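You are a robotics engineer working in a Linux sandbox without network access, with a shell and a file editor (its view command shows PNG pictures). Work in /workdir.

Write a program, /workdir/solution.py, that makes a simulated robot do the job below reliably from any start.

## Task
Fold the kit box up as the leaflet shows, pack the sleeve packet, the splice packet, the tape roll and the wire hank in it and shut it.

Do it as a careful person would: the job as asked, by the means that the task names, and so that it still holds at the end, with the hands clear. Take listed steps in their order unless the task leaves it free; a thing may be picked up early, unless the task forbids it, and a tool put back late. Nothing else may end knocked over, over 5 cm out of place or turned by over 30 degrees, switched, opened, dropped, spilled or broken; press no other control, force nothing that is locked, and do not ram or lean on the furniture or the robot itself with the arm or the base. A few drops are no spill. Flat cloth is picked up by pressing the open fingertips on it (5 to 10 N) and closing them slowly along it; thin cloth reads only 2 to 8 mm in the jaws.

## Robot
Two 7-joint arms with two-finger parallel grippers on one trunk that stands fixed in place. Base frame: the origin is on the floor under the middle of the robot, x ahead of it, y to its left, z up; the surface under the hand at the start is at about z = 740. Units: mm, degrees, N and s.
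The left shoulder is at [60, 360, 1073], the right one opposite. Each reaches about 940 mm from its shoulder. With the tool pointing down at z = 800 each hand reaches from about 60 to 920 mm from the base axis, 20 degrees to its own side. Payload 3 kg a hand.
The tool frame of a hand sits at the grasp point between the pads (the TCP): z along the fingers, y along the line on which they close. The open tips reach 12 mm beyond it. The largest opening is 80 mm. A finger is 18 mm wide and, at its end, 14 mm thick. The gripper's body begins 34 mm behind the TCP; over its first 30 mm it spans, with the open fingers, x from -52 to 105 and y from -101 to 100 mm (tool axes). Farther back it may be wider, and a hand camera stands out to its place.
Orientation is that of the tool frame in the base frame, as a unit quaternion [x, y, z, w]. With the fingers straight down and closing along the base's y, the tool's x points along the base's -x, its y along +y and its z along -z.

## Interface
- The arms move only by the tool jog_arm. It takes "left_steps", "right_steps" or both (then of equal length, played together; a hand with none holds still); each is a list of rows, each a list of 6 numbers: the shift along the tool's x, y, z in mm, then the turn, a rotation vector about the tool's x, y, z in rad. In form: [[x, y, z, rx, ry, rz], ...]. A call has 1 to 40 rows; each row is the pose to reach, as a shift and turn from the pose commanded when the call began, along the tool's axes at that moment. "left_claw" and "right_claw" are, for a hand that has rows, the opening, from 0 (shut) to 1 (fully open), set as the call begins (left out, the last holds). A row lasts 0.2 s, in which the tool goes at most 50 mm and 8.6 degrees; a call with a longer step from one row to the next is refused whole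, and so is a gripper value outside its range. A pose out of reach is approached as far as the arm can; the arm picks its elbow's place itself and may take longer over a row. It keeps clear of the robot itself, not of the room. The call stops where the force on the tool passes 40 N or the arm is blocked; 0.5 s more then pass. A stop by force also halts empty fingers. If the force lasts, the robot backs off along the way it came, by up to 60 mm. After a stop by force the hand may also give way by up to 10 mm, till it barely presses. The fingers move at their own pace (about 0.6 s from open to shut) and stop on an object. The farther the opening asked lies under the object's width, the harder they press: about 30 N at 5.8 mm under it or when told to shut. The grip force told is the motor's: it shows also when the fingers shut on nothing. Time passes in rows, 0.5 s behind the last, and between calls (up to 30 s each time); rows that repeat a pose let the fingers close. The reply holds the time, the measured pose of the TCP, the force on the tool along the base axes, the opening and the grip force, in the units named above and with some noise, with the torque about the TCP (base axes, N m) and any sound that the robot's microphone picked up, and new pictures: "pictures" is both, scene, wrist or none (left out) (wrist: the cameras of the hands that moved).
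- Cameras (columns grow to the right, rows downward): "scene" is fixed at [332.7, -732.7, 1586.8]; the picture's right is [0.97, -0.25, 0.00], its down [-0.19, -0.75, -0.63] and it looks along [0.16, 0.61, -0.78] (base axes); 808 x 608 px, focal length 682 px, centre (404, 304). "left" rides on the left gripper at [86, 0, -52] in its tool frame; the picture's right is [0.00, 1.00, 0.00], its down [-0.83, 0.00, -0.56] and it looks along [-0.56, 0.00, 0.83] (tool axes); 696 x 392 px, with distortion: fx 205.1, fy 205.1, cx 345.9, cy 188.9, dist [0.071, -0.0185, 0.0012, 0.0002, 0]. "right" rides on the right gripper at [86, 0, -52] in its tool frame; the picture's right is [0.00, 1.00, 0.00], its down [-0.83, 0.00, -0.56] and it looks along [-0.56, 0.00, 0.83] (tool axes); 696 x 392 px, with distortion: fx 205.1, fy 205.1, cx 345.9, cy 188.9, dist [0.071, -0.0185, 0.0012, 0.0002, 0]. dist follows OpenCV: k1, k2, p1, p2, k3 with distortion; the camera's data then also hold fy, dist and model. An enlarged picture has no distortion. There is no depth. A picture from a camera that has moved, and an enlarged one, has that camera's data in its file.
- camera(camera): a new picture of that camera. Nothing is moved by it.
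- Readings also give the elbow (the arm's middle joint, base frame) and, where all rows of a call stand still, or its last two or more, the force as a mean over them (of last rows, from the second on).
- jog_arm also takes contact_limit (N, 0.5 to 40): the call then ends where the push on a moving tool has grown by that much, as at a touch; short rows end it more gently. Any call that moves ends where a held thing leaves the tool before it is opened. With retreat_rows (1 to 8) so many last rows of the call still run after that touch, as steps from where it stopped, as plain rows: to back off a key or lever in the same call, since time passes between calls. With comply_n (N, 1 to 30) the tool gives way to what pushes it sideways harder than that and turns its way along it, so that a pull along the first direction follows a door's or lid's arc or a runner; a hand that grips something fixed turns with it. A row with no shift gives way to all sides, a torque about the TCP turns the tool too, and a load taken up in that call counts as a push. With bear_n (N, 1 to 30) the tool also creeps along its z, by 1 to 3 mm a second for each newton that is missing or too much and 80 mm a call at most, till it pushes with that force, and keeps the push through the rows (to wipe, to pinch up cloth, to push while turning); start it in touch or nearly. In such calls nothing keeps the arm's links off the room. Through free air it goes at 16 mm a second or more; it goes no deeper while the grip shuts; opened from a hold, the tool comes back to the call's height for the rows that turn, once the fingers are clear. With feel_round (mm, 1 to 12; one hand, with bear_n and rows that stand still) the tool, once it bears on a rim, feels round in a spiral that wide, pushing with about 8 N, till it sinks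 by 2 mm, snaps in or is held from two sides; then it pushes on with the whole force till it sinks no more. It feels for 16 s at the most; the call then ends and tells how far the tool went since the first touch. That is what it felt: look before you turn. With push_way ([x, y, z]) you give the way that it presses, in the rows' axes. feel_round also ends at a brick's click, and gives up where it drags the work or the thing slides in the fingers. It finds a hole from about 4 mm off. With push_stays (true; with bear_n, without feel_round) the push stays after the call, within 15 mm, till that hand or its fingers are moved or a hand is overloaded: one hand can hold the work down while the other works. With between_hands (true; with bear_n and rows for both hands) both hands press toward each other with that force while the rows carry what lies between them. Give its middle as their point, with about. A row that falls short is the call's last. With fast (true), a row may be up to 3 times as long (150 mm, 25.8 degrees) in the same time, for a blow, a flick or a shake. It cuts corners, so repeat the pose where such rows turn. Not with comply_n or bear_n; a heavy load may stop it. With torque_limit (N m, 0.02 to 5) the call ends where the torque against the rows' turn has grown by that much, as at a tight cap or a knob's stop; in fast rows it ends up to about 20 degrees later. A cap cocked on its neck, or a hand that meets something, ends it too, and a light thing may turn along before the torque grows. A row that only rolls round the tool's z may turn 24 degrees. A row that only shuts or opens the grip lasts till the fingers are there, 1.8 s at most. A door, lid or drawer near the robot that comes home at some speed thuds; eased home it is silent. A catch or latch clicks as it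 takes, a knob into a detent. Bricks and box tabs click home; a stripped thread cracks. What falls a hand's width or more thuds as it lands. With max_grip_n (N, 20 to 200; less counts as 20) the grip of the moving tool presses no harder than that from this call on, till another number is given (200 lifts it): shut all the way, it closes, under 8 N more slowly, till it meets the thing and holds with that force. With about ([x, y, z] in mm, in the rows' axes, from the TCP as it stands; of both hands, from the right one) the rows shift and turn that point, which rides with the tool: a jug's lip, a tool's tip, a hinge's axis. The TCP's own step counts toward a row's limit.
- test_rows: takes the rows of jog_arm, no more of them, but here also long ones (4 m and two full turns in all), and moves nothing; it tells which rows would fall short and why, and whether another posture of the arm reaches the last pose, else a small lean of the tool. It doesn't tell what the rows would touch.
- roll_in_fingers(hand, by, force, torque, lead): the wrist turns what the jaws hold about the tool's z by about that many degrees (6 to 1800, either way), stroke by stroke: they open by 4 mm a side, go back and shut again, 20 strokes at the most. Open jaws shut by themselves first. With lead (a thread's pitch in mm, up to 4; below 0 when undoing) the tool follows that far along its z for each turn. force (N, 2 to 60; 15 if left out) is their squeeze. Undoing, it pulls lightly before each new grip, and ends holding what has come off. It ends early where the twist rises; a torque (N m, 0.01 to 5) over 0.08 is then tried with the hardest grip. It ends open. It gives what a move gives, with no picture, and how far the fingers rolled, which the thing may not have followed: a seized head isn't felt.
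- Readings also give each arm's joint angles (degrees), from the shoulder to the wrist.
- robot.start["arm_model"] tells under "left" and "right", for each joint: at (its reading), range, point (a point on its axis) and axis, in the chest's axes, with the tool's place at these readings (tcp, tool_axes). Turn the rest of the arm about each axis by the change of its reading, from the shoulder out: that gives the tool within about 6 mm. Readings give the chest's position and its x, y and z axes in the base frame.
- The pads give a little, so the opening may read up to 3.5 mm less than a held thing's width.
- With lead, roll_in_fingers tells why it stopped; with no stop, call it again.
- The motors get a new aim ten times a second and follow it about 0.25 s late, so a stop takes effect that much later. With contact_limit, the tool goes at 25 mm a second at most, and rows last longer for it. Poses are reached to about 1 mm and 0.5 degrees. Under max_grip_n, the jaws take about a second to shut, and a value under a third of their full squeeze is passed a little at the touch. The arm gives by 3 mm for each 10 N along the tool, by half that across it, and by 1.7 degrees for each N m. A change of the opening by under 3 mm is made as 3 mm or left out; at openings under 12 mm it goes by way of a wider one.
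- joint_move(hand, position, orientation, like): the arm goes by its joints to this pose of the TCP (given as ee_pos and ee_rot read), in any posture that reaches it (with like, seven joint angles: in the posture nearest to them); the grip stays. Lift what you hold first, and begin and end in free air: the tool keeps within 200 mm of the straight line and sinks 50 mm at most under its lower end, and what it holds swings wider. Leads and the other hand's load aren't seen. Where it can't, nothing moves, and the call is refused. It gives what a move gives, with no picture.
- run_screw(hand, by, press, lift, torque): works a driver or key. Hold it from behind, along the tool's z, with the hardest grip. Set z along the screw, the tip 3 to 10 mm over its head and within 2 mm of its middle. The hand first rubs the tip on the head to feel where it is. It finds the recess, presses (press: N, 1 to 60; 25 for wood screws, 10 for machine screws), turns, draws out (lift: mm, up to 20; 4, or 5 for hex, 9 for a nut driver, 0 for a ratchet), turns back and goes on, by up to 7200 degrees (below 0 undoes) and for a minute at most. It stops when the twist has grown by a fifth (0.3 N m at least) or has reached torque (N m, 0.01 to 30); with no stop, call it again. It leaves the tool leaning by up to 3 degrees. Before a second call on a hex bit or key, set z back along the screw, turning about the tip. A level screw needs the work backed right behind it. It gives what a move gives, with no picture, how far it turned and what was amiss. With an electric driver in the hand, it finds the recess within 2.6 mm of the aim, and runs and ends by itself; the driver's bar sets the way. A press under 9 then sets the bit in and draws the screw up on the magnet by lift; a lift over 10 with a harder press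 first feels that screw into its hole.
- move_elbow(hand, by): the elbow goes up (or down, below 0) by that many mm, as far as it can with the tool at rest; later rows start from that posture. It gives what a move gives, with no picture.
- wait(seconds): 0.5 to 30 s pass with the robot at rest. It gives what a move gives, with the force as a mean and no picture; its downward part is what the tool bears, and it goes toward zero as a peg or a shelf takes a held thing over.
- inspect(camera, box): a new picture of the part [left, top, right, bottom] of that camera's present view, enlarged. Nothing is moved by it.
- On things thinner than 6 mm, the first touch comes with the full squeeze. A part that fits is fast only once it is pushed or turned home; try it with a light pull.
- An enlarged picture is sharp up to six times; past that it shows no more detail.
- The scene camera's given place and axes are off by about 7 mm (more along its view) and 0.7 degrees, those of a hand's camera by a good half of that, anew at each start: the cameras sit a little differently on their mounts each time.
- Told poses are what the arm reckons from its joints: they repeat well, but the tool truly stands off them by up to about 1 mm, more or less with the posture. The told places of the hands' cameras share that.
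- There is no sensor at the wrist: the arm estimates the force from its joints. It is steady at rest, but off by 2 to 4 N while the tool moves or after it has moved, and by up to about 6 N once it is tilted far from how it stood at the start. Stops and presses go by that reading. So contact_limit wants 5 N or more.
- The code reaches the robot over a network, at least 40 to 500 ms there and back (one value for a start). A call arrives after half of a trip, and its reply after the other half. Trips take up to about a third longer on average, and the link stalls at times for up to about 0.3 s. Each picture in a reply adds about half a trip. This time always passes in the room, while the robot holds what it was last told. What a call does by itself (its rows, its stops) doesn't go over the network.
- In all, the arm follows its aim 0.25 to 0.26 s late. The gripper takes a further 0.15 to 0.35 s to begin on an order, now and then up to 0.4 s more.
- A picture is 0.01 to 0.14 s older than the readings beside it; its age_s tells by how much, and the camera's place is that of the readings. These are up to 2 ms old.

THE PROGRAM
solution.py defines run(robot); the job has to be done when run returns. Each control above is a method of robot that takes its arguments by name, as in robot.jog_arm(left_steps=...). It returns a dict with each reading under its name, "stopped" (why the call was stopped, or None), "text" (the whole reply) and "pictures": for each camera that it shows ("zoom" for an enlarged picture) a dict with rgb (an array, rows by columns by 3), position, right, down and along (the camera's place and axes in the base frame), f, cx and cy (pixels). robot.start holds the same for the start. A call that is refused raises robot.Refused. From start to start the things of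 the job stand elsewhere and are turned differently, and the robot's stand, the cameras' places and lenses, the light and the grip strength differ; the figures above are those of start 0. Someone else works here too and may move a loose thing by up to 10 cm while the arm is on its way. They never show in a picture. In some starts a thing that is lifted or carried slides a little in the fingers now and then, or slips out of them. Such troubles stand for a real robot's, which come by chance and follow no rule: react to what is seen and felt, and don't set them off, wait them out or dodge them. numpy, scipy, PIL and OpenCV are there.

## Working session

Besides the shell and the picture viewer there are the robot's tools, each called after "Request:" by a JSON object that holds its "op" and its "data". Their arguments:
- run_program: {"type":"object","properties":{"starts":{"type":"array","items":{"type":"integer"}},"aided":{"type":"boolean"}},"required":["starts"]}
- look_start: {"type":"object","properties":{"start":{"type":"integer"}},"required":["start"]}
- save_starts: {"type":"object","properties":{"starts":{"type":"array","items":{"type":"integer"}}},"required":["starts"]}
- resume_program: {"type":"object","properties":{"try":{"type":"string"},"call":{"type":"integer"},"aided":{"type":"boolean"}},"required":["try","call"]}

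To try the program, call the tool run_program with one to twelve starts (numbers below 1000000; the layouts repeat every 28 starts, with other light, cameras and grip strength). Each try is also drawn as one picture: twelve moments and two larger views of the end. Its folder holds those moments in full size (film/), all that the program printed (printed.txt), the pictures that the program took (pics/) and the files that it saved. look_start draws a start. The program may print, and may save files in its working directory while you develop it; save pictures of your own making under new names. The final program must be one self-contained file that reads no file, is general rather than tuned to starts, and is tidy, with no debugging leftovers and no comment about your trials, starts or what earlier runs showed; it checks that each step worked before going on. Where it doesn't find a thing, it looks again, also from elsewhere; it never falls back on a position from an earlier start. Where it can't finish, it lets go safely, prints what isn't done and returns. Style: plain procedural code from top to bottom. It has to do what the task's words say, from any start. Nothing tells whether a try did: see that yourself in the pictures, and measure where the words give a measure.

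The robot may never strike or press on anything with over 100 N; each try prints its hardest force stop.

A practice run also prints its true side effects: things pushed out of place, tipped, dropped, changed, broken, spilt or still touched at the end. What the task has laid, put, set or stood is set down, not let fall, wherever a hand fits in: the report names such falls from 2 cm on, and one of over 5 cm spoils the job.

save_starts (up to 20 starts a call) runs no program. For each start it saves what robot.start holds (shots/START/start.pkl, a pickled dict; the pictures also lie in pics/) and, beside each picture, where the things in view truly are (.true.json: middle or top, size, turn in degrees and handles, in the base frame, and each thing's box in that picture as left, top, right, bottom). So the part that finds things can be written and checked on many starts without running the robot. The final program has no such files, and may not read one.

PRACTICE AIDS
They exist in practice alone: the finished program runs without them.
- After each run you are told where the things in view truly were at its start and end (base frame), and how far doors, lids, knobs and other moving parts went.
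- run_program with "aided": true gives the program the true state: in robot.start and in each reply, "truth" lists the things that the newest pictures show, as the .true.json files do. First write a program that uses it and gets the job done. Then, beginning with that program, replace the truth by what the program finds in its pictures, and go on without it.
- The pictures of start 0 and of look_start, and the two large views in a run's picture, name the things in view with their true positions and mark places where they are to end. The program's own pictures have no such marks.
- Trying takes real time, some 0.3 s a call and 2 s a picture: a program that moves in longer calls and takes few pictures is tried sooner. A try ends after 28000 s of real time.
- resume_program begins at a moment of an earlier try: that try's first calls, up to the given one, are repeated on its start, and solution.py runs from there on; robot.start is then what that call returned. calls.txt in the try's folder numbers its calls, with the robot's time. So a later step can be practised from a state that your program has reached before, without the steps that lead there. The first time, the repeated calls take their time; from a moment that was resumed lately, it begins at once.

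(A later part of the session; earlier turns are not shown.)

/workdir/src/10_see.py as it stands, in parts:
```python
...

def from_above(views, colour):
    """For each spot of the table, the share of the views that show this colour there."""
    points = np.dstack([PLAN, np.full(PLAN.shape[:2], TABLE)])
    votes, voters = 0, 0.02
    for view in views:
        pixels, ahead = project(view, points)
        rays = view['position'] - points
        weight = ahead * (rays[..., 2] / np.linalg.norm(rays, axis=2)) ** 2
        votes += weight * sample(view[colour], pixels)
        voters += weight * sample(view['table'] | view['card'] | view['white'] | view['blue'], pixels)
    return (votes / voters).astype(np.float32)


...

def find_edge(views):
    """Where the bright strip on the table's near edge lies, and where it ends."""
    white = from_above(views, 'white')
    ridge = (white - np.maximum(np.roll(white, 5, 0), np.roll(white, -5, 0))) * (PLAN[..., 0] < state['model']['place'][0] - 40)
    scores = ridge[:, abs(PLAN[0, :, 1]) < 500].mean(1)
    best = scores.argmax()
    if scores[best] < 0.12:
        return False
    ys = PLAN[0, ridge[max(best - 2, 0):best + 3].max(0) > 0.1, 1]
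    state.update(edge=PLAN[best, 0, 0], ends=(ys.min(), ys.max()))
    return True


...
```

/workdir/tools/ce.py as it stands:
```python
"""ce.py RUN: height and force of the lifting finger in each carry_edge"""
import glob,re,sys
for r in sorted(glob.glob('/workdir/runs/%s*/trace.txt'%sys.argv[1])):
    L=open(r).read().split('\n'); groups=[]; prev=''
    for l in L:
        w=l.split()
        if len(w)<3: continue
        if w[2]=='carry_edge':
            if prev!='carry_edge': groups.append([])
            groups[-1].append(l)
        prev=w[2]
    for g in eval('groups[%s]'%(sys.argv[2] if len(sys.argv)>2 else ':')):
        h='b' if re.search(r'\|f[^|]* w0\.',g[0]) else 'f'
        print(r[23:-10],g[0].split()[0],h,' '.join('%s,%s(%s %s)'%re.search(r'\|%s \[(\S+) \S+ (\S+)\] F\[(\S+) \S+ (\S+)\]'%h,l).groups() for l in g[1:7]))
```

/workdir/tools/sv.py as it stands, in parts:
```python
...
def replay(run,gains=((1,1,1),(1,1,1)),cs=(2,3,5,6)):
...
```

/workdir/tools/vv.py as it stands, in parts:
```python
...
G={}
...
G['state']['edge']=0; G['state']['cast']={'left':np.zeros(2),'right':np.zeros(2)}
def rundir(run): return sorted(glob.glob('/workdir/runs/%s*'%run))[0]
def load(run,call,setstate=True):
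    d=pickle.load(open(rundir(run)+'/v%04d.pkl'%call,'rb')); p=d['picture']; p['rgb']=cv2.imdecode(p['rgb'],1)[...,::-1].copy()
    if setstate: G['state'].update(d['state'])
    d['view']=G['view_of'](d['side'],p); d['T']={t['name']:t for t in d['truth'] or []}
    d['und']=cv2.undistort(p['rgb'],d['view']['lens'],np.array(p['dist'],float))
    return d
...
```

```bash
cd /workdir/tools; python - <<'E'
from vv import *
a=[load('067_start146',c)['und'] for c in (2,5)]
b=cv2.imread(sorted(glob.glob('/workdir/runs/067_start146/film/*'))[-1])[...,::-1]
b=cv2.resize(b,None,fx=784/b.shape[0],fy=784/b.shape[0])
cv2.imwrite('/workdir/view/s.png',cv2.resize(np.hstack([np.vstack(a),b[:784]]),None,fx=.75,fy=.75)[...,::-1])
E
grep -h survey ../runs/0[56]*/log.txt | awk '{print $4,$5,$6,$8,$10,$11,$13,$14,$15}' | sort | uniq
```

```text
[400 81 -27] 260.0 [-520 550] [675 35 13]
[493 -53 17] 260.0 [-565 675] [670 -90 10]
[504 119 -19] 255.0 [-620 830] [675 115 -7]
[510 -172 13] 350.0 [-675 570] [790 -95 -4]
[514 -169 13] 355.0 [-670 575] [795 -105 -5]
[538 -49 19] 405.0 [-675 760] [860 -130 3]
[553 10 12] 355.0 [-570 685] [745 -65 9]
[554 42 -6] 350.0 [-620 620] [800 15 7]
[558 -49 1] 400.0 [-680 790] [805 -40 0]
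[561 -157 3] 405.0 [-730 830] [780 -100 -8]
[562 -156 3] 405.0 [-730 825] [780 -105 -8]
[562 -156 3] 405.0 [-730 840] [780 -100 -8]
[564 -152 3] 405.0 [-715 520] [775 -100 -8]
[565 -48 -14] 405.0 [-620 785] [810 -45 17]
[571 -83 -3] 455.0 [-625 625] [880 0 9]
[571 -83 -3] 455.0 [-625 630] [880 5 9]
[587 -18 29] 400.0 [-625 630] [850 -50 9]
[596 -146 15] 455.0 [-730 520] [885 -50 9]
[613 -100 37] 400.0 [-665 765] [855 -165 4]
[617 -93 37] 405.0 [-675 575] [865 -160 5]
[618 -93 37] 405.0 [-675 570] [865 -160 5]
[618 -93 37] 405.0 [-675 575] [865 -160 5]
[677 -71 12] 450.0 [-630 615] [870 -65 2]
survey RuntimeError('the blank, table the leaflet not found') d[6
```

View /workdir/view/s.png

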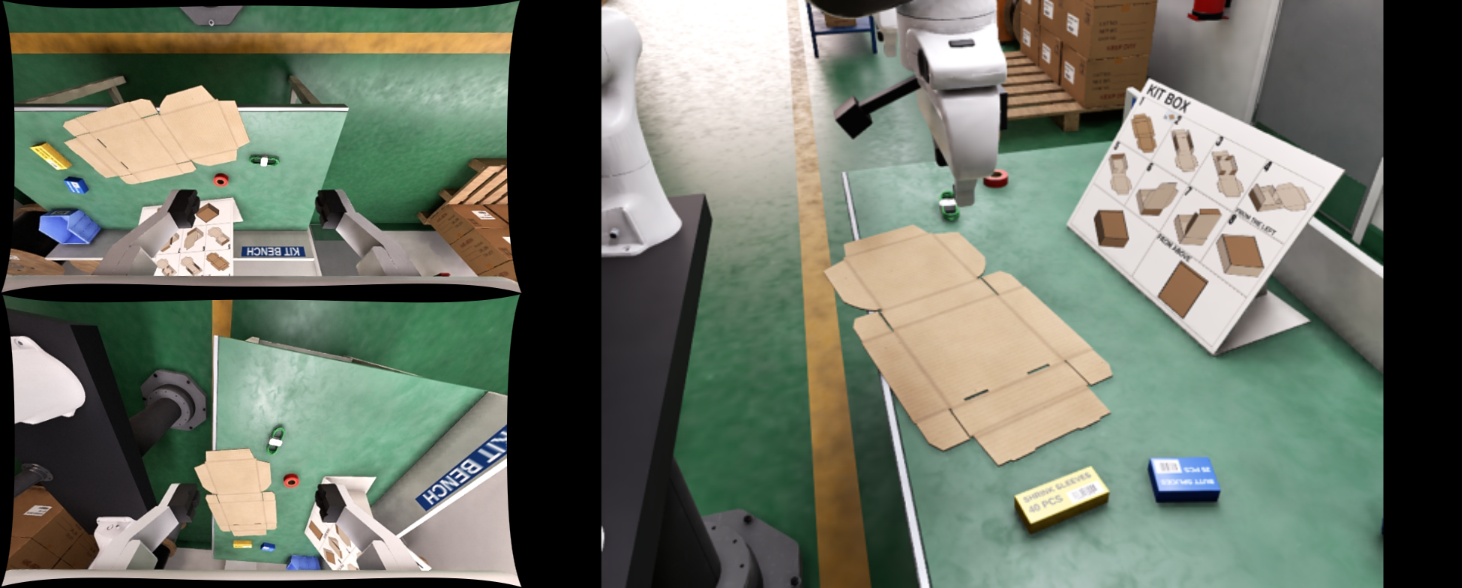

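```bash
cd /workdir; awk '$1>=456 && $1<=633' runs/067_start112/log.txt | grep -vE "choose" | cut -c1-110; awk '$1>=459 && $1<=522' runs/067_start112/trace.txt | cut -c1-150
```

```text
456 1070 pack_thing wire hank  d[-1 -3 -0]
459 1073 look  n268 0.4% d[-1 -3 -0]
459 1073 find_thing  tape roll [576 -61 5] err[-2 0 0] d[-1 -3 -0]
459 1073 find_thing  splice packet MISS d[-1 -3 -0]
459 1073 find_thing  sleeve packet MISS d[-1 -3 -0]
459 1073 find_thing  wire hank [535 0 1] err[1 -9 -1] d[-1 -3 -0]
459 1073 pack  d[-1 -3 -0]
475 1119 prop_lid  L=-1 d[0 -8 -0]
478 1123 look  flap:64 n268 0.7% d[-1 -3 -1]
491 1171 crease_lid  B=50 L=45 d[-1 -7 -1]
494 1175 look  flap:59 n115 0.9% d[-0 -5 -0]
497 1184 grip_tray w9.6 d[-0 1 -0]
519 1247 tuck  Lb=89 Rb=88 B=67 L=56 d[2 1 -0]
522 1251 look  flap:56 n204 1.0% B=52 L=50 d[1 -3 0]
525 1261 grip_tray w9.6 Rb=87 I=91 B=50 d[1 2 0]
547 1323 tuck  Rb=88 B=67 L=56 d[2 2 0]
550 1327 look  flap:56 n206 1.0% B=52 L=52 d[0 -2 1]
553 1337 grip_tray w9.6 Rb=87 B=51 d[0 -0 1]
568 1377   STOP row 5 (left hand): passed its limit at 56 N (the re
568 1377   FAIL tuck RuntimeError('a move was stopped: stopped in row 5 (left hand): the force on the tool pas
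571 1385 let_go  Lb=90 Rb=87 B=52 L=52 d[-1 -42 1]
574 1389 look  flap:54 n247 0.9% d[0 -2 0]
577 1398 grip_tray w9.6 I=90 B=50 d[0 1 0]
599 1460 tuck  Lb=88 Rb=88 B=67 L=56 d[1 2 0]
602 1463 look  flap:56 n230 1.2% B=52 L=52 d[0 -3 0]
605 1473 grip_tray w9.6 Rb=87 B=48 d[0 1 0]
627 1535 tuck  Ls=91 Lb=90 Rb=90 B=88 L=94 Lw=89 Fl=86 d[3 0 0]
630 1539 look  flap:86 n330 1.4% d[-0 -3 -0]
633 1543 look   back w:91 lid:93 flap:90 n209 1.6% d[-0 -3 -0]
633 1543 shut_lid  d[-0 -3 -0]
460 1077 spread_elbows d[-1 -3 -0] |f [-0.2 -170.9 300.0] F[1 2 0] w79.7 |b [0.3 300.4 300.0] F[-1 -1 -1] w79.9
461 1078 spread_elbow d[-1 -3 -0] |f [-0.5 -170.9 299.9] F[2 2 0] w79.7 |b [0.5 300.5 300.1] F[-3 -2 0] w79.9
462 1080 spread_elbow d[-1 -3 -0] |f [-0.5 -171.2 300.9] F[1 1 1] w79.7 |b [0.5 300.6 300.1] F[-1 0 -1] w79.9
463 1084 prop_lid d[-1 -3 -0] |f [-0.6 -170.9 300.8] F[0 2 0] w79.7 |b [0.4 368.9 74.1] F[-1 0 1] w40.1
464 1086 hold_down d[-1 -3 -0] |f [0.1 -85.3 122.4] F[3 1 0] w49.4 |b [-0.3 369.5 74.6] F[-2 -2 0] w40.1
465 1088 press d[-1 -3 -0] |f [-0.6 -86.5 65.5] F[3 0 0] w49.4 |b [-0.1 369.5 74.5] F[0 -1 2] w40.1
466 1090 press d[-1 -3 -0] |f [0.2 -85.2 60.6] F[4 2 5] w49.9 |b [-0.1 369.6 74.5] F[0 0 2] w40.1
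467 1092 press d[-1 -4 -0] |f [0.3 -85.2 60.2] F[3 3 12] w49.7 |b [-0.2 369.6 74.5] F[0 -1 2] w40.1
468 1094 prop_lid d[-1 -4 -0] |f [0.2 -84.8 59.6] F[4 4 12] w49.7 |b [-0.1 344.3 26.2] F[-1 1 0] w40.1
469 1095 pinch Fl=58 d[-1 -4 -0] |f [0.2 -84.9 59.6] F[4 3 12] w49.7 |b [-0.7 344.4 25.9] F[-1 -1 0] w2.4
470 1102 prop_lid I=89 L=9 Fl=46 d[0 -10 -0] |f [-0.1 -86.2 55.8] F[3 2 1] w49.4 |b [-0.4 105.5 256.6] F[-1 0 0] w2.4
471 1108 prop_lid d[0 -10 -0] |f [0.0 -86.3 56.0] F[3 2 1] w49.4 |b [-0.5 105.8 256.4] F[-2 0 0] w2.4
472 1113 prop_lid L=0 Fl=62 d[0 -6 -0] tilt2 |f [0.1 -85.9 56.5] F[1 3 3] w49.4 |b [-0.5 293.0 155.6] F[0 -4 -1] w2.4
473 1116 prop_lid L=-1 Fl=59 d[0 -8 -0] |f [0.0 -86.2 56.3] F[2 3 1] w49.4 |b [-0.7 290.2 220.4] F[0 -1 0] w49.7
474 1117 leave_tray d[0 -8 -0] |f [0.3 -90.0 71.9] F[4 2 1] w49.4 |b [-0.7 290.0 220.2] F[-1 0 -1] w49.7
475 1119 leave_tray d[0 -8 -0] |f [-0.0 -250.6 85.0] F[4 2 -2] w49.4 |b [-0.6 289.7 220.2] F[-1 0 -1] w49.7
476 1123 look d[0 -8 -0] |f [0.8 -170.0 299.8] F[2 1 1] w79.4 |b [-0.1 299.8 300.4] F[-3 -1 -1] w79.7
479 1130 crease_lid B=22 d[-1 -3 -1] |f [-0.7 -165.3 299.8] F[1 1 0] w79.4 |b [-0.2 374.0 116.2] F[-2 -4 2] w69.6
480 1132 hold_down d[-1 -3 -1] |f [-0.1 -86.2 123.3] F[3 2 0] w49.7 |b [-0.3 374.0 115.3] F[-1 -3 1] w69.6
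481 1134 press d[-1 -3 -1] |f [-0.1 -85.1 64.9] F[1 3 -1] w49.7 |b [-0.4 374.0 115.4] F[0 -4 2] w69.6
482 1136 press d[-1 -3 -1] |f [-0.0 -85.6 60.7] F[2 6 5] w49.7 |b [-0.4 374.0 115.4] F[0 -4 2] w69.6
483 1138 press d[-1 -3 -1] |f [0.0 -85.4 60.5] F[0 6 14] w49.7 |b [-0.6 374.0 115.4] F[0 -4 1] w69.6
484 1140 crease_lid d[-1 -3 -1] |f [0.2 -84.9 60.6] F[1 6 11] w49.7 |b [-1.1 295.2 106.2] F[-2 -1 0] w69.6
485 1148 crease_lid L=38 d[0 -4 -1] |f [0.4 -84.9 59.3] F[1 6 10] w49.7 |b [-0.7 -29.8 201.0] F[-2 0 0] w69.6
486 1150 leave_tray d[-1 -5 -1] |f [-0.1 -90.2 72.5] F[3 1 0] w49.7 |b [-0.7 -29.7 200.9] F[-2 -1 0] w69.6
487 1152 leave_tray d[-1 -6 -1] |f [-0.8 -250.6 85.2] F[2 3 0] w49.7 |b [-0.7 -29.7 200.9] F[-2 -2 0] w69.8
488 1156 crease_lid L=77 d[-1 -7 -1] |f [-0.6 -250.1 85.1] F[2 2 1] w49.7 |b [-0.4 -93.6 92.8] F[-2 2 0] w69.6
489 1162 crease_lid d[-1 -7 -1] |f [-0.6 -250.1 85.2] F[2 2 1] w49.7 |b [-0.5 -93.4 92.6] F[-2 2 0] w69.6
490 1169 crease_lid B=50 L=45 d[-1 -7 -1] |f [-0.3 -250.1 84.9] F[2 1 1] w49.7 |b [0.1 150.8 212.1] F[-1 -2 0] w69.6
491 1171 crease_lid d[-1 -7 -1] |f [-0.3 -250.0 84.9] F[2 3 1] w49.7 |b [-0.3 233.3 250.4] F[-2 -2 -1] w69.6
492 1175 look d[-1 -7 -1] |f [1.0 -169.6 299.2] F[1 2 0] w79.7 |b [-0.4 300.4 299.8] F[-1 -1 0] w79.7
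495 1181 grip_tray Lb=89 d[-0 -5 -0] |f [-0.2 -92.1 70.4] F[2 2 2] w39.6 |b [-2.7 302.1 299.8] F[-2 -1 0] w79.7
496 1183 grip_tray d[-0 -5 -0] |f [-0.3 -91.8 34.4] F[0 0 1] w39.6 |b [-2.6 302.1 299.8] F[-2 -1 0] w79.7
497 1184 pinch I=90 d[-0 1 -0] |f [-0.3 -91.8 34.6] F[1 1 0] w9.6 |b [-2.5 302.0 299.7] F[-1 -1 0] w79.7
498 1187 release_tray T=89 d[-0 1 -0] |f [0.4 -91.4 17.1] F[1 1 1] w29.5 |b [-2.5 302.1 299.7] F[-2 -1 0] w79.7
499 1190 press_wall_top d[-0 1 -0] |f [1.1 -91.4 10.7] F[0 2 11] w29.5 |b [-2.7 302.1 299.8] F[-2 -1 0] w79.7
500 1192 press_wall_top d[-0 1 -0] |f [1.1 -91.0 10.4] F[-4 2 18] w29.5 |b [-2.9 302.1 299.9] F[-2 -1 0] w79.7
501 1193 press_wall_top F=90 B=48 d[-0 1 -0] |f [1.1 -90.8 10.4] F[-5 2 23] w29.5 |b [-3.0 302.2 299.9] F[-1 -1 0] w79.7
502 1197 release_tray d[-0 2 -0] |f [1.2 -90.8 10.4] F[-5 2 23] w29.5 |b [-3.0 302.2 299.9] F[-1 -1 0] w79.7
503 1200 release_tray F=90 d[-0 2 -0] |f [0.4 -91.9 101.0] F[1 2 -1] w29.5 |b [-2.2 302.0 299.5] F[-2 -1 0] w79.7
504 1204 tuck L=44 d[-0 2 -0] |f [0.1 -91.9 101.2] F[3 2 0] w29.5 |b [0.1 263.2 76.1] F[-2 -2 2] w79.7
505 1208 hold_down d[-0 2 -0] |f [-0.0 -85.7 124.1] F[4 3 0] w49.7 |b [0.1 263.7 76.2] F[-2 -3 0] w79.7
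506 1210 press d[-0 2 -0] |f [-0.5 -86.2 64.5] F[2 4 1] w49.7 |b [0.3 264.2 76.1] F[-2 -2 1] w79.7
507 1212 press d[-0 2 -0] |f [0.6 -85.5 61.9] F[1 2 11] w49.4 |b [0.2 264.1 76.2] F[-2 -2 1] w79.7
508 1214 press d[-0 2 -0] |f [0.6 -85.5 61.9] F[0 2 14] w49.4 |b [0.1 264.1 76.2] F[-2 -2 1] w79.7
509 1219 tuck Rb=89 B=84 L=51 d[-0 2 -0] |f [0.7 -85.5 61.9] F[1 2 14] w49.4 |b [1.5 78.0 83.0] F[0 0 6] w79.2
510 1220 leave_tray d[-0 2 -0] |f [0.9 -89.2 72.3] F[3 0 0] w49.7 |b [1.5 77.9 83.0] F[-1 1 6] w79.2
511 1223 leave_tray d[-0 2 -0] |f [-0.2 -248.5 84.8] F[3 1 2] w49.7 |b [1.4 77.8 82.8] F[-1 2 7] w79.2
512 1225 tuck B=90 L=65 d[1 1 -0] |f [0.1 -248.6 85.4] F[2 2 1] w49.7 |b [2.3 64.1 70.7] F[-6 3 30] w77.8
513 1229 tuck d[1 1 -0] |f [0.2 -119.1 85.6] F[1 2 1] w49.7 |b [2.5 63.9 70.8] F[-4 3 28] w77.8
514 1232 tuck Fl=67 d[1 1 -0] |f [0.2 -92.8 66.7] F[2 0 -3] w49.7 |b [2.6 64.2 71.3] F[-6 3 28] w77.8
515 1234 tuck L=67 d[1 1 -0] |f [0.1 -95.2 56.6] F[1 -1 0] w49.4 |b [2.9 62.9 69.7] F[-9 6 33] w77.8
516 1238 tuck L=68 Fl=59 d[1 1 -0] |f [0.0 -209.4 95.9] F[4 3 0] w49.7 |b [3.3 62.5 69.1] F[-6 2 32] w77.8
517 1240 tuck B=88 L=82 d[1 1 -0] |f [0.2 -209.6 95.9] F[4 3 0] w49.7 |b [3.6 61.5 61.0] F[-3 1 29] w78.7
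518 1244 tuck d[2 1 -0] |f [0.1 -209.6 95.8] F[4 3 0] w49.7 |b [3.9 61.4 61.0] F[-4 1 29] w78.7
519 1247 tuck Rb=88 B=67 L=56 d[2 1 -0] |f [0.5 -209.4 95.4] F[4 2 -1] w49.7 |b [4.9 120.4 121.9] F[-2 -2 0] w79.7
520 1251 look B=52 L=50 d[2 1 -0] |f [0.8 -172.2 300.3] F[1 1 0] w79.7 |b [-0.2 300.5 299.6] F[-3 0 0] w79.7
```

```bash
cd /workdir; for r in 067_start114 067_start116 067_start119 066_start149 066_start50 066_start113; do echo $r; grep -E " (tuck) " runs/$r/trace.txt | sed -n '2,3p;6p;8p' | sed 's/|f.*|b/|b/' | cut -c1-100; done; python tools/ce.py 067 | cut -c1-230 | grep -vE "^$" | head -60
```

```text
067_start114
546 1226 tuck Rb=89 B=80 L=55 d[-0 -1 0] |b [-0.0 78.6 80.4] F[-2 2 3] w79.9
549 1231 tuck B=88 L=76 d[-0 -1 0] |b [1.1 65.1 58.0] F[0 -1 3] w79.9
552 1239 tuck L=82 Fl=94 d[-1 1 0] |b [0.4 65.1 54.7] F[-4 1 4] w79.9
554 1245 tuck B=88 L=93 d[-1 -1 0] |b [0.7 65.3 46.5] F[-3 0 5] w79.9
067_start116
509 1049 tuck Rb=89 B=82 L=54 d[-0 0 0] |b [-0.2 77.7 79.4] F[-6 1 3] w79.7
512 1054 tuck B=90 L=75 d[-0 -1 0] |b [0.2 63.6 57.0] F[-4 -1 3] w79.7
515 1062 tuck L=82 Fl=92 d[-0 0 0] |b [0.6 64.2 54.1] F[-5 2 5] w79.7
517 1067 tuck B=88 L=93 d[-0 -1 0] |b [0.4 64.2 46.0] F[-4 -1 5] w79.7
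067_start119
552 1245 tuck Rb=89 B=80 L=57 d[-0 -0 1] |b [0.2 79.2 79.4] F[1 0 -1] w79.9
555 1251 tuck B=88 L=76 d[1 -2 -0] |b [0.4 64.3 56.7] F[3 -3 1] w79.9
558 1259 tuck L=82 Fl=92 d[1 1 -0] |b [0.2 64.7 54.0] F[1 0 1] w80.0
560 1264 tuck B=88 L=94 d[1 -0 -0] |b [0.3 64.3 45.7] F[-1 -3 4] w79.9
066_start149
521 1048 tuck Lb=90 Rb=89 B=81 L=55 d[1 -1 -0] |b [1.8 78.0 80.9] F[-1 1 1] w79.9
524 1052 tuck B=88 L=74 d[1 -2 -0] |b [2.0 63.8 59.0] F[-1 1 2] w79.8
527 1059 tuck L=81 Fl=94 d[2 -1 -0] |b [1.7 63.5 56.0] F[1 1 1] w80.0
529 1064 tuck B=88 L=92 d[2 -1 -0] |b [2.5 63.8 47.2] F[-1 0 3] w79.8
066_start50
544 1074 tuck Rb=89 B=81 L=56 d[-1 1 0] |b [-0.5 79.4 78.9] F[-1 0 2] w79.9
547 1079 tuck B=89 L=75 d[-1 1 0] |b [0.3 65.4 56.9] F[0 1 1] w80.0
550 1086 tuck L=82 d[-2 1 0] |b [-0.4 65.0 54.4] F[-1 -1 2] w80.0
552 1091 tuck B=88 L=93 d[-2 1 0] |b [-0.3 65.3 46.5] F[-1 2 4] w79.8
066_start113
507 1085 tuck Lb=89 Rb=90 B=81 L=56 d[2 0 -0] |b [0.5 78.3 79.2] F[1 1 1] w80.0
510 1090 tuck B=89 L=76 d[2 0 -0] |b [1.0 65.0 56.7] F[1 0 2] w79.7
513 1098 tuck L=82 d[2 -1 1] |b [1.0 64.9 54.7] F[1 -1 4] w80.0
515 1104 tuck Ls=90 B=88 L=94 d[2 -1 1] |b [0.9 65.1 46.1] F[0 1 6] w80.0
112 46 b 110.0,1.9(-2 1)
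112 50 b 
112 70 f -109.8,2.5(1 2)
112 74 f 
112 96 f -109.5,7.4(2 0)
112 122 f 110.0,7.8(1 2)
112 126 f 
112 240 f 0.4,1.0(2 2)
114 61 b 110.4,2.3(-2 2)
114 82 f -110.2,2.7(-1 3)
114 104 f -109.6,7.1(0 1)
114 128 f 110.1,7.3(-2 0)
114 132 f 
114 135 f 
114 247 f -0.2,0.5(-1 0)
114 286 f -0.3,0.8(1 0)
116 62 b 110.2,2.2(-4 2)
116 83 f -109.9,2.4(1 2)
116 105 f -110.1,7.2(0 0)
116 129 f 110.2,7.1(0 1)
116 133 f 
116 247 f -0.3,1.0(1 0)
119 74 b 110.3,2.5(1 2)
119 94 f -109.4,2.1(-1 3)
119 119 f -109.4,7.2(-2 -1)
119 148 f 109.8,6.7(-1 -1)
119 152 f 
119 155 f 
119 268 f 0.2,0.4(-1 0)
61 34 b 109.9,2.5(0 -1)
61 38 b 
61 59 f -110.2,2.6(2 2)
61 82 f -110.1,7.1(0 -1)
61 105 f 109.9,7.0(1 2)
61 110 f 
61 228 f -0.7,0.6(-3 5)
```

```bash
cd /workdir; f(){ awk -v a=$2 -v b=$3 '$1>=a && $1<=b' runs/$1/trace.txt | sed "s/$4//; s/d\[-\?[0-2] -\?[0-2] -\?[01]\] //" | cut -d' ' -f1,3- | cut -c1-140; echo; }; f 067_start114 246 262 '|b.*'; f 067_start116 246 258 '|b.*';  f 067_start119 94 133 'w[0-9.]*$'; f 067_start119 278 286 '|b.*'
```

```text
246 lift_front |f [0.2 -255.3 69.1] F[0 0 0] w49.0 
247 carry_edge |f [0.8 -254.5 5.4] F[-1 -2 0] w49.0 
248 carry_edge |f [-0.2 -252.9 0.5] F[-1 -2 0] w49.0 
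249 lean_on |f [-0.6 -247.3 0.5] F[-2 -7 3] w50.0 
250 lean_on F=1 |f [-0.2 -246.9 3.7] F[0 -6 0] w50.0 
251 lean_on F=5 T=4 I=4 |f [0.1 -244.7 10.3] F[0 -7 0] w50.0 
252 lean_on F=9 T=9 I=8 |f [0.8 -238.6 18.0] F[0 -6 -1] w50.0 
253 lift_front F=5 T=1 I=-1 |f [-0.2 -187.1 76.6] F[0 0 -2] w51.1 
254 lift_front |f [-0.1 -250.9 10.1] F[-1 -1 0] w51.1 
255 roll_front |f [-0.1 -134.8 84.2] F[-1 0 0] w51.1 
256 roll_front |f [-0.3 -85.4 62.3] F[0 0 0] w51.1 
257 roll_front |f [-0.5 -74.1 56.9] F[-1 0 0] w51.1 
258 roll_front |f [0.1 -77.5 53.3] F[1 1 -1] w46.1 
259 roll_front |f [0.4 -78.9 47.4] F[0 -1 0] w42.8 
260 roll_front |f [0.1 -78.5 39.6] F[0 0 -1] w42.8 
261 roll_front |f [0.5 -81.0 27.9] F[-1 -1 0] w37.1 
262 roll_front |f [-0.0 -82.2 17.7] F[-1 -2 0] w33.1 

246 lift_front |f [0.3 -255.3 69.4] F[0 1 0] w49.9 
247 carry_edge |f [0.3 -255.0 5.9] F[0 1 0] w49.9 
248 carry_edge |f [-0.3 -253.0 1.0] F[1 1 0] w49.9 
249 lean_on |f [0.3 -246.1 0.9] F[0 -3 -1] w49.3 
250 lean_on |f [0.1 -245.7 0.8] F[-1 -6 1] w48.6 
251 lean_on F=1 B=0 |f [0.0 -245.8 4.1] F[-1 -5 -1] w49.0 
252 lean_on B=2 tilt2 |f [0.3 -244.4 10.3] F[-1 -5 -2] w49.0 
253 lean_on F=9 T=7 I=7 B=0 |f [0.5 -238.7 18.3] F[1 -3 -2] w49.3 
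254 lift_front F=41 T=22 I=14 |f [0.8 -188.0 78.0] F[1 -4 3] w49.6 
255 lift_front F=15 T=6 I=0 |f [-0.3 -250.2 11.0] F[0 1 0] w49.9 
256 roll_front Rf=88 F=81 T=13 I=5 B=1 |f [0.6 -134.4 84.7] F[1 -1 0] w49.6 
257 roll_front Lf=113 Rf=105 F=92 T=59 I=14 B=-0 |f [0.5 -87.2 63.4] F[-1 -5 4] w49.0 
258 roll_front Rf=106 I=23 |f [1.0 -75.7 59.5] F[-1 -6 6] w49.3 

94 carry_edge |f [-112.5 -32.0 8.3] F[-3 -1 0] w80.0 |b [126.7 61.8 5.7] F[-5 2 20] 
95 carry_edge |f [-109.4 -32.4 2.1] F[-1 -1 3] w80.0 |b [126.7 61.7 5.7] F[-5 2 20] 
96 lean_on |f [-103.3 -32.7 2.1] F[-5 -3 5] w80.0 |b [126.9 61.5 5.4] F[-4 1 20] 
97 lean_on |f [-101.6 -33.3 1.9] F[-11 -4 7] w80.0 |b [128.0 61.7 5.6] F[-2 0 19] 
98 lean_on Ls=12 |f [-100.3 -34.2 6.6] F[-6 -3 0] w80.0 |b [128.7 61.7 5.8] F[0 0 18] 
99 lean_on d[4 -0 -0] |f [-98.6 -34.2 6.2] F[-10 -6 1] w80.0 |b [129.6 62.0 5.7] F[3 0 18] 
100 lean_on Ls=17 Rs=2 d[4 -0 -0] tilt2 |f [-96.4 -34.1 20.8] F[-7 -5 0] w80.0 |b [129.9 62.1 5.7] F[4 0 18] 
101 lean_on Ls=26 Rs=6 B=2 d[5 -0 -0] tilt6 |f [-91.2 -34.2 40.9] F[-12 -5 1] w80.0 |b [130.0 62.1 5.7] F[5 0 17] 
102 lean_on Ls=27 Rs=11 B=4 Rw=1 d[6 -0 1] tilt11 |f [-84.6 -34.1 64.8] F[-11 -5 1] w80.0 |b [130.0 62.1 5.7] F[5 0 17] 
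103 lean_on Ls=31 Rs=18 B=5 d[9 -0 1] tilt18 |f [-73.2 -34.3 91.2] F[-9 -3 2] w80.0 |b [130.0 62.1 5.7] F[5 0 17] 
104 lean_on Ls=38 Rs=26 B=8 Rw=2 d[14 -1 1] tilt26 |f [-51.1 -34.0 124.6] F[-6 -3 2] w80.0 |b [130.1 62.1 5.8] F[5 0 18] 
105 lean_on Ls=42 d[14 -1 1] tilt26 |f [-49.1 -33.8 124.7] F[-7 -1 1] w80.0 |b [130.1 62.1 5.7] F[5 0 18] 
106 lean_on Ls=46 d[13 -1 1] tilt25 |f [-46.4 -34.0 124.9] F[-8 -2 1] w80.0 |b [130.1 62.1 5.7] F[5 0 18] 
107 lever Ls=20 Rs=2 B=0 d[4 -0 1] tilt2 |f [-117.2 -32.7 91.2] F[0 -1 0] w80.0 |b [130.0 62.1 5.7] F[5 0 17] 
108 ease_off Rs=5 |f [-117.2 -32.8 91.0] F[0 -1 0] w80.0 |b [125.6 62.2 10.0] F[0 -2 -2] 
109 ease_off Rs=7 |f [-117.1 -32.8 91.0] F[0 0 0] w80.0 |b [125.5 62.4 90.0] F[2 -2 1] 
110 look |f [1.2 -130.7 149.3] F[-1 -1 0] w80.0 |b [-0.5 189.6 150.0] F[2 -3 0] 
113 lift_side |f [-112.7 -71.7 75.4] F[0 -1 0] w80.0 |b [13.1 44.8 69.6] F[-1 -3 0] 
114 hold_down |f [-112.8 -71.6 75.4] F[0 -1 0] w80.0 |b [13.3 45.1 70.0] F[-1 -3 0] 
115 press |f [-112.8 -71.6 75.4] F[0 -1 0] w80.0 |b [13.6 44.9 9.1] F[0 -3 0] 
116 press |f [-113.0 -71.5 75.5] F[0 -1 0] w80.0 |b [14.0 44.8 5.2] F[-3 0 10] 
117 press |f [-113.1 -71.5 75.6] F[0 -1 0] w80.0 |b [14.1 44.7 5.1] F[-5 1 17] 
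118 press |f [-113.2 -71.5 75.7] F[0 -1 0] w80.0 |b [14.2 44.6 5.0] F[-7 2 21] 
119 carry_edge |f [-112.7 -41.6 13.3] F[-2 -2 1] w80.0 |b [14.4 44.4 5.0] F[-6 2 20] 
120 carry_edge |f [-109.4 -41.8 7.2] F[-2 -1 -1] w80.0 |b [14.7 44.5 4.9] F[-6 1 20] 
121 lean_on |f [-101.9 -41.7 7.3] F[-1 1 -1] w80.0 |b [14.8 44.5 4.9] F[-5 1 20] 
122 lean_on |f [-98.8 -41.8 7.0] F[-3 -1 2] w80.0 |b [15.0 44.4 4.9] F[-5 1 20] 
123 lean_on d[3 -0 1] |f [-96.3 -42.5 6.8] F[-8 -3 1] w80.0 |b [16.9 44.0 5.1] F[1 0 18] 
124 lean_on d[4 -0 1] |f [-95.0 -43.0 6.8] F[-10 -2 3] w80.0 |b [17.9 44.3 5.1] F[2 0 17] 
125 lean_on d[5 -0 1] |f [-94.3 -43.2 6.3] F[-12 -5 4] w80.0 |b [18.4 44.4 5.3] F[3 0 16] 
126 lean_on Ls=24 d[5 1 1] |f [-92.4 -42.9 10.8] F[-9 -2 3] w80.0 |b [18.8 44.6 5.3] F[4 0 15] 
127 lean_on Ls=31 d[5 1 1] |f [-89.5 -42.9 16.3] F[-9 -1 3] w80.0 |b [18.9 44.6 5.3] F[4 0 16] 
128 lean_on Ls=38 d[5 1 1] |f [-85.7 -42.9 22.1] F[-8 -4 2] w80.0 |b [18.9 44.6 5.3] F[4 0 16] 
129 lean_on Ls=41 d[5 1 1] |f [-84.3 -43.0 23.6] F[-13 -5 6] w80.0 |b [18.9 44.5 5.3] F[4 0 15] 
130 lean_on Ls=48 d[5 1 1] |f [-79.4 -42.9 28.9] F[-7 -3 0] w80.0 |b [18.9 44.5 5.3] F[4 0 16] 
131 lean_on Ls=52 d[5 1 1] |f [-76.6 -42.3 30.7] F[-8 -3 4] w80.0 |b [19.0 44.5 5.3] F[4 0 15] 
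132 lean_on Ls=54 d[5 1 1] |f [-75.2 -42.0 30.9] F[-11 -3 7] w80.0 |b [19.0 44.5 5.3] F[5 0 15] 
133 lean_on Ls=63 d[6 1 1] |f [-68.6 -41.9 35.2] F[-7 -2 2] w80.0 |b [19.0 44.5 5.3] F[5 0 15] 

278 roll_front Lf=114 Rf=106 F=92 T=58 I=13 B=-0 |f [0.9 -87.5 64.1] F[-2 -6 1] w50.0 
279 roll_front Rf=108 I=21 |f [1.4 -76.4 60.6] F[1 -7 5] w49.8 
280 roll_front Lf=104 Rf=106 F=90 T=63 I=26 |f [1.2 -75.9 56.3] F[1 0 7] w46.4 
281 roll_front Rs=86 I=34 |f [1.6 -76.0 52.5] F[-2 1 10] w44.2 
282 roll_front Ls=87 Lf=93 Rf=93 T=71 I=45 |f [1.3 -77.9 42.1] F[1 -1 4] w43.4 
283 roll_front Ls=88 Lf=91 Rf=91 F=88 T=79 I=47 |f [1.3 -79.8 36.8] F[-3 -2 17] w38.6 
284 roll_front Lf=93 Rf=93 F=90 T=84 d[3 1 1] |f [2.3 -80.3 35.8] F[-1 0 -1] w33.2 
285 let_go |f [2.3 -80.5 35.9] F[-1 0 0] w33.4 
286 free_hand Lf=89 F=51 T=46 I=24 |f [-0.8 -109.0 137.5] F[-3 0 0] w53.3 
```

```bash
cd /workdir; python - <<'E'
import glob,re
for d in sorted(glob.glob('runs/06[2-7]*')):
    try: L=[l for l in open(d+'/trace.txt')]
    except: continue
    cur={}; out=[]
    for i,l in enumerate(L):
        for k,v in re.findall(r'\b([A-Z][a-z]?)=(-?\d+)',l.split('|')[0]): cur[k]=v
        m=re.search(r'\|f \[\S+ (\S+) (\S+)\] F\[\S+ (\S+) (\S+)\] w(\S+)',l)
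        if ' roll_front ' in l and 30<float(m[5])<48 and float(m[2])>19: out.append('z%.0f F%s,%s T%s I%s s%s,%s e%s,%s'%(float(m[2]),m[3],m[4],*[cur.get(k) for k in 'T I Ls Rs Lf Rf'.split()]))
    if out: print(d[5:],' | '.join(out[1:6]))
E
```

```text
062_start37 z52 F1,6 T64 I36 s85,86 e94,101 | z42 F0,5 T73 I42 s85,86 e94,94 | z31 F2,3 T89 I42 s85,89 e93,93 | z22 F0,7 T98 I48 s85,89 e92,91
062_start48 z52 F3,10 T59 I41 s84,86 e97,104 | z42 F3,4 T64 I53 s86,86 e95,95 | z29 F0,6 T67 I70 s86,87 e93,93
062_start50 z53 F5,10 T49 I49 s84,84 e98,106 | z50 F-2,19 T37 I69 s84,84 e99,104 | z31 F1,7 T47 I87 s84,84 e93,93 | z20 F-1,5 T47 I100 s84,86 e92,92
066_start113 z52 F1,11 T59 I38 s86,84 e106,103 | z47 F-5,18 T44 I66 s86,84 e102,100 | z30 F-2,6 T58 I78 s86,84 e93,93 | z20 F-4,5 T58 I92 s86,87 e92,92
066_start149 z52 F3,10 T76 I21 s88,82 e110,108 | z48 F2,17 T78 I26 s92,82 e110,108 | z29 F1,2 T85 I50 s89,82 e92,92 | z20 F-1,5 T96 I51 s90,82 e92,92
066_start50 z49 F3,6 T60 I43 s85,86 e96,102 | z40 F1,5 T61 I57 s85,88 e94,94 | z30 F0,6 T65 I71 s85,88 e93,94
067_start112 z51 F4,10 T66 I34 s86,87 e101,104 | z41 F1,4 T77 I38 s88,88 e94,94 | z29 F1,3 T92 I41 s90,90 e92,92 | z20 F1,6 T97 I48 s90,90 e92,92
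067_start114 z47 F-1,0 T1 I-1 s85,82 e89,88 | z40 F0,-1 T1 I-1 s85,82 e89,88 | z28 F-1,0 T1 I-1 s85,82 e89,88 | z55 F0,5 T65 I28 s85,85 e95,102 | z51 F1,7 T65 I36 s85,87 e95,102
067_start116 z51 F3,7 T64 I38 s85,87 e98,102 | z42 F0,5 T71 I44 s85,87 e95,95 | z30 F2,4 T88 I45 s85,89 e93,93 | z20 F0,6 T97 I50 s85,90 e92,92
067_start119 z52 F1,10 T63 I34 s84,86 e104,106 | z42 F-1,4 T71 I45 s87,86 e93,93 | z37 F-2,17 T79 I47 s88,86 e91,91 | z36 F0,-1 T84 I47 s88,86 e93,93 | z57 F-3,9 T57 I34 s88,86 e92,93
067_start61 z52 F2,11 T64 I33 s87,87 e107,106 | z41 F0,3 T62 I56 s86,87 e94,95 | z30 F1,5 T64 I72 s86,87 e93,93 | z20 F-3,6 T68 I79 s87,87 e93,93
```

```bash
cd /workdir/tools; cat > en.py <<'E'
from sv import *
import io,contextlib
fe=G['find_edge']
def spy(views):
    white=G['from_above'](views,'white'); P=G['PLAN']; S=G['state']
    ridge=(white-np.maximum(np.roll(white,5,0),np.roll(white,-5,0)))*(P[...,0]<S['model']['place'][0]-40)
    r=fe(views); b=int((S['edge']-100)/5); p=ridge[b-2:b+3].max(0)
    spy.o=''.join(' .:o#'[int((x>.1).sum())] for x in p.reshape(-1,4))+'| %s'%np.array(S['ends']); return r
G['find_edge']=spy
for r in sys.argv[1:]:
  for d in sorted(glob.glob('/workdir/runs/%s*'%r)):
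    with contextlib.redirect_stdout(io.StringIO()): replay(d[14:])
    print('%-8s|'%d[14:].replace('start',''),spy.o)
E
python en.py 067 066 060 055_start12 051_start10
```

```text
067_112 |               ###############################################################        | [-570.  685.]
067_114 |               o#############..#oo:##########################################:        | [-565.  675.]
067_116 |         .############################:      ..           .#############.        .    | [-675.  760.]
067_119 |            :##############.#######:  :###################################:       o   | [-620.  785.]
067_146 |       ############################:      o           ###############o                | [-730.  520.]
067_61  |       ##############################################################o      : :###::#o| [-730.  840.]
066_113 |            :#############################################################o           | [-620.  620.]
066_149 |         .############################:  #o      .######################.             | [-675.  570.]
066_50  |            o###################.              :#o  :######################           | [-625.  625.]
066_61  |       ##############################################################o      : :##:o:#o| [-730.  840.]
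060_31  |          o###############################:           o#########o#######:        ..   | [-665.  770.]
060_33  |       .######################################################o######o                | [-715.  520.]
060_41  |                 :############.#:#.o###:         o######:.#####################o      | [-520.  720.]
055_12  |            :################o.    :####################o##################.          | [-620.  630.]
051_10  | #      #o############o##################################################        :#.  | [-850.  790.]
```

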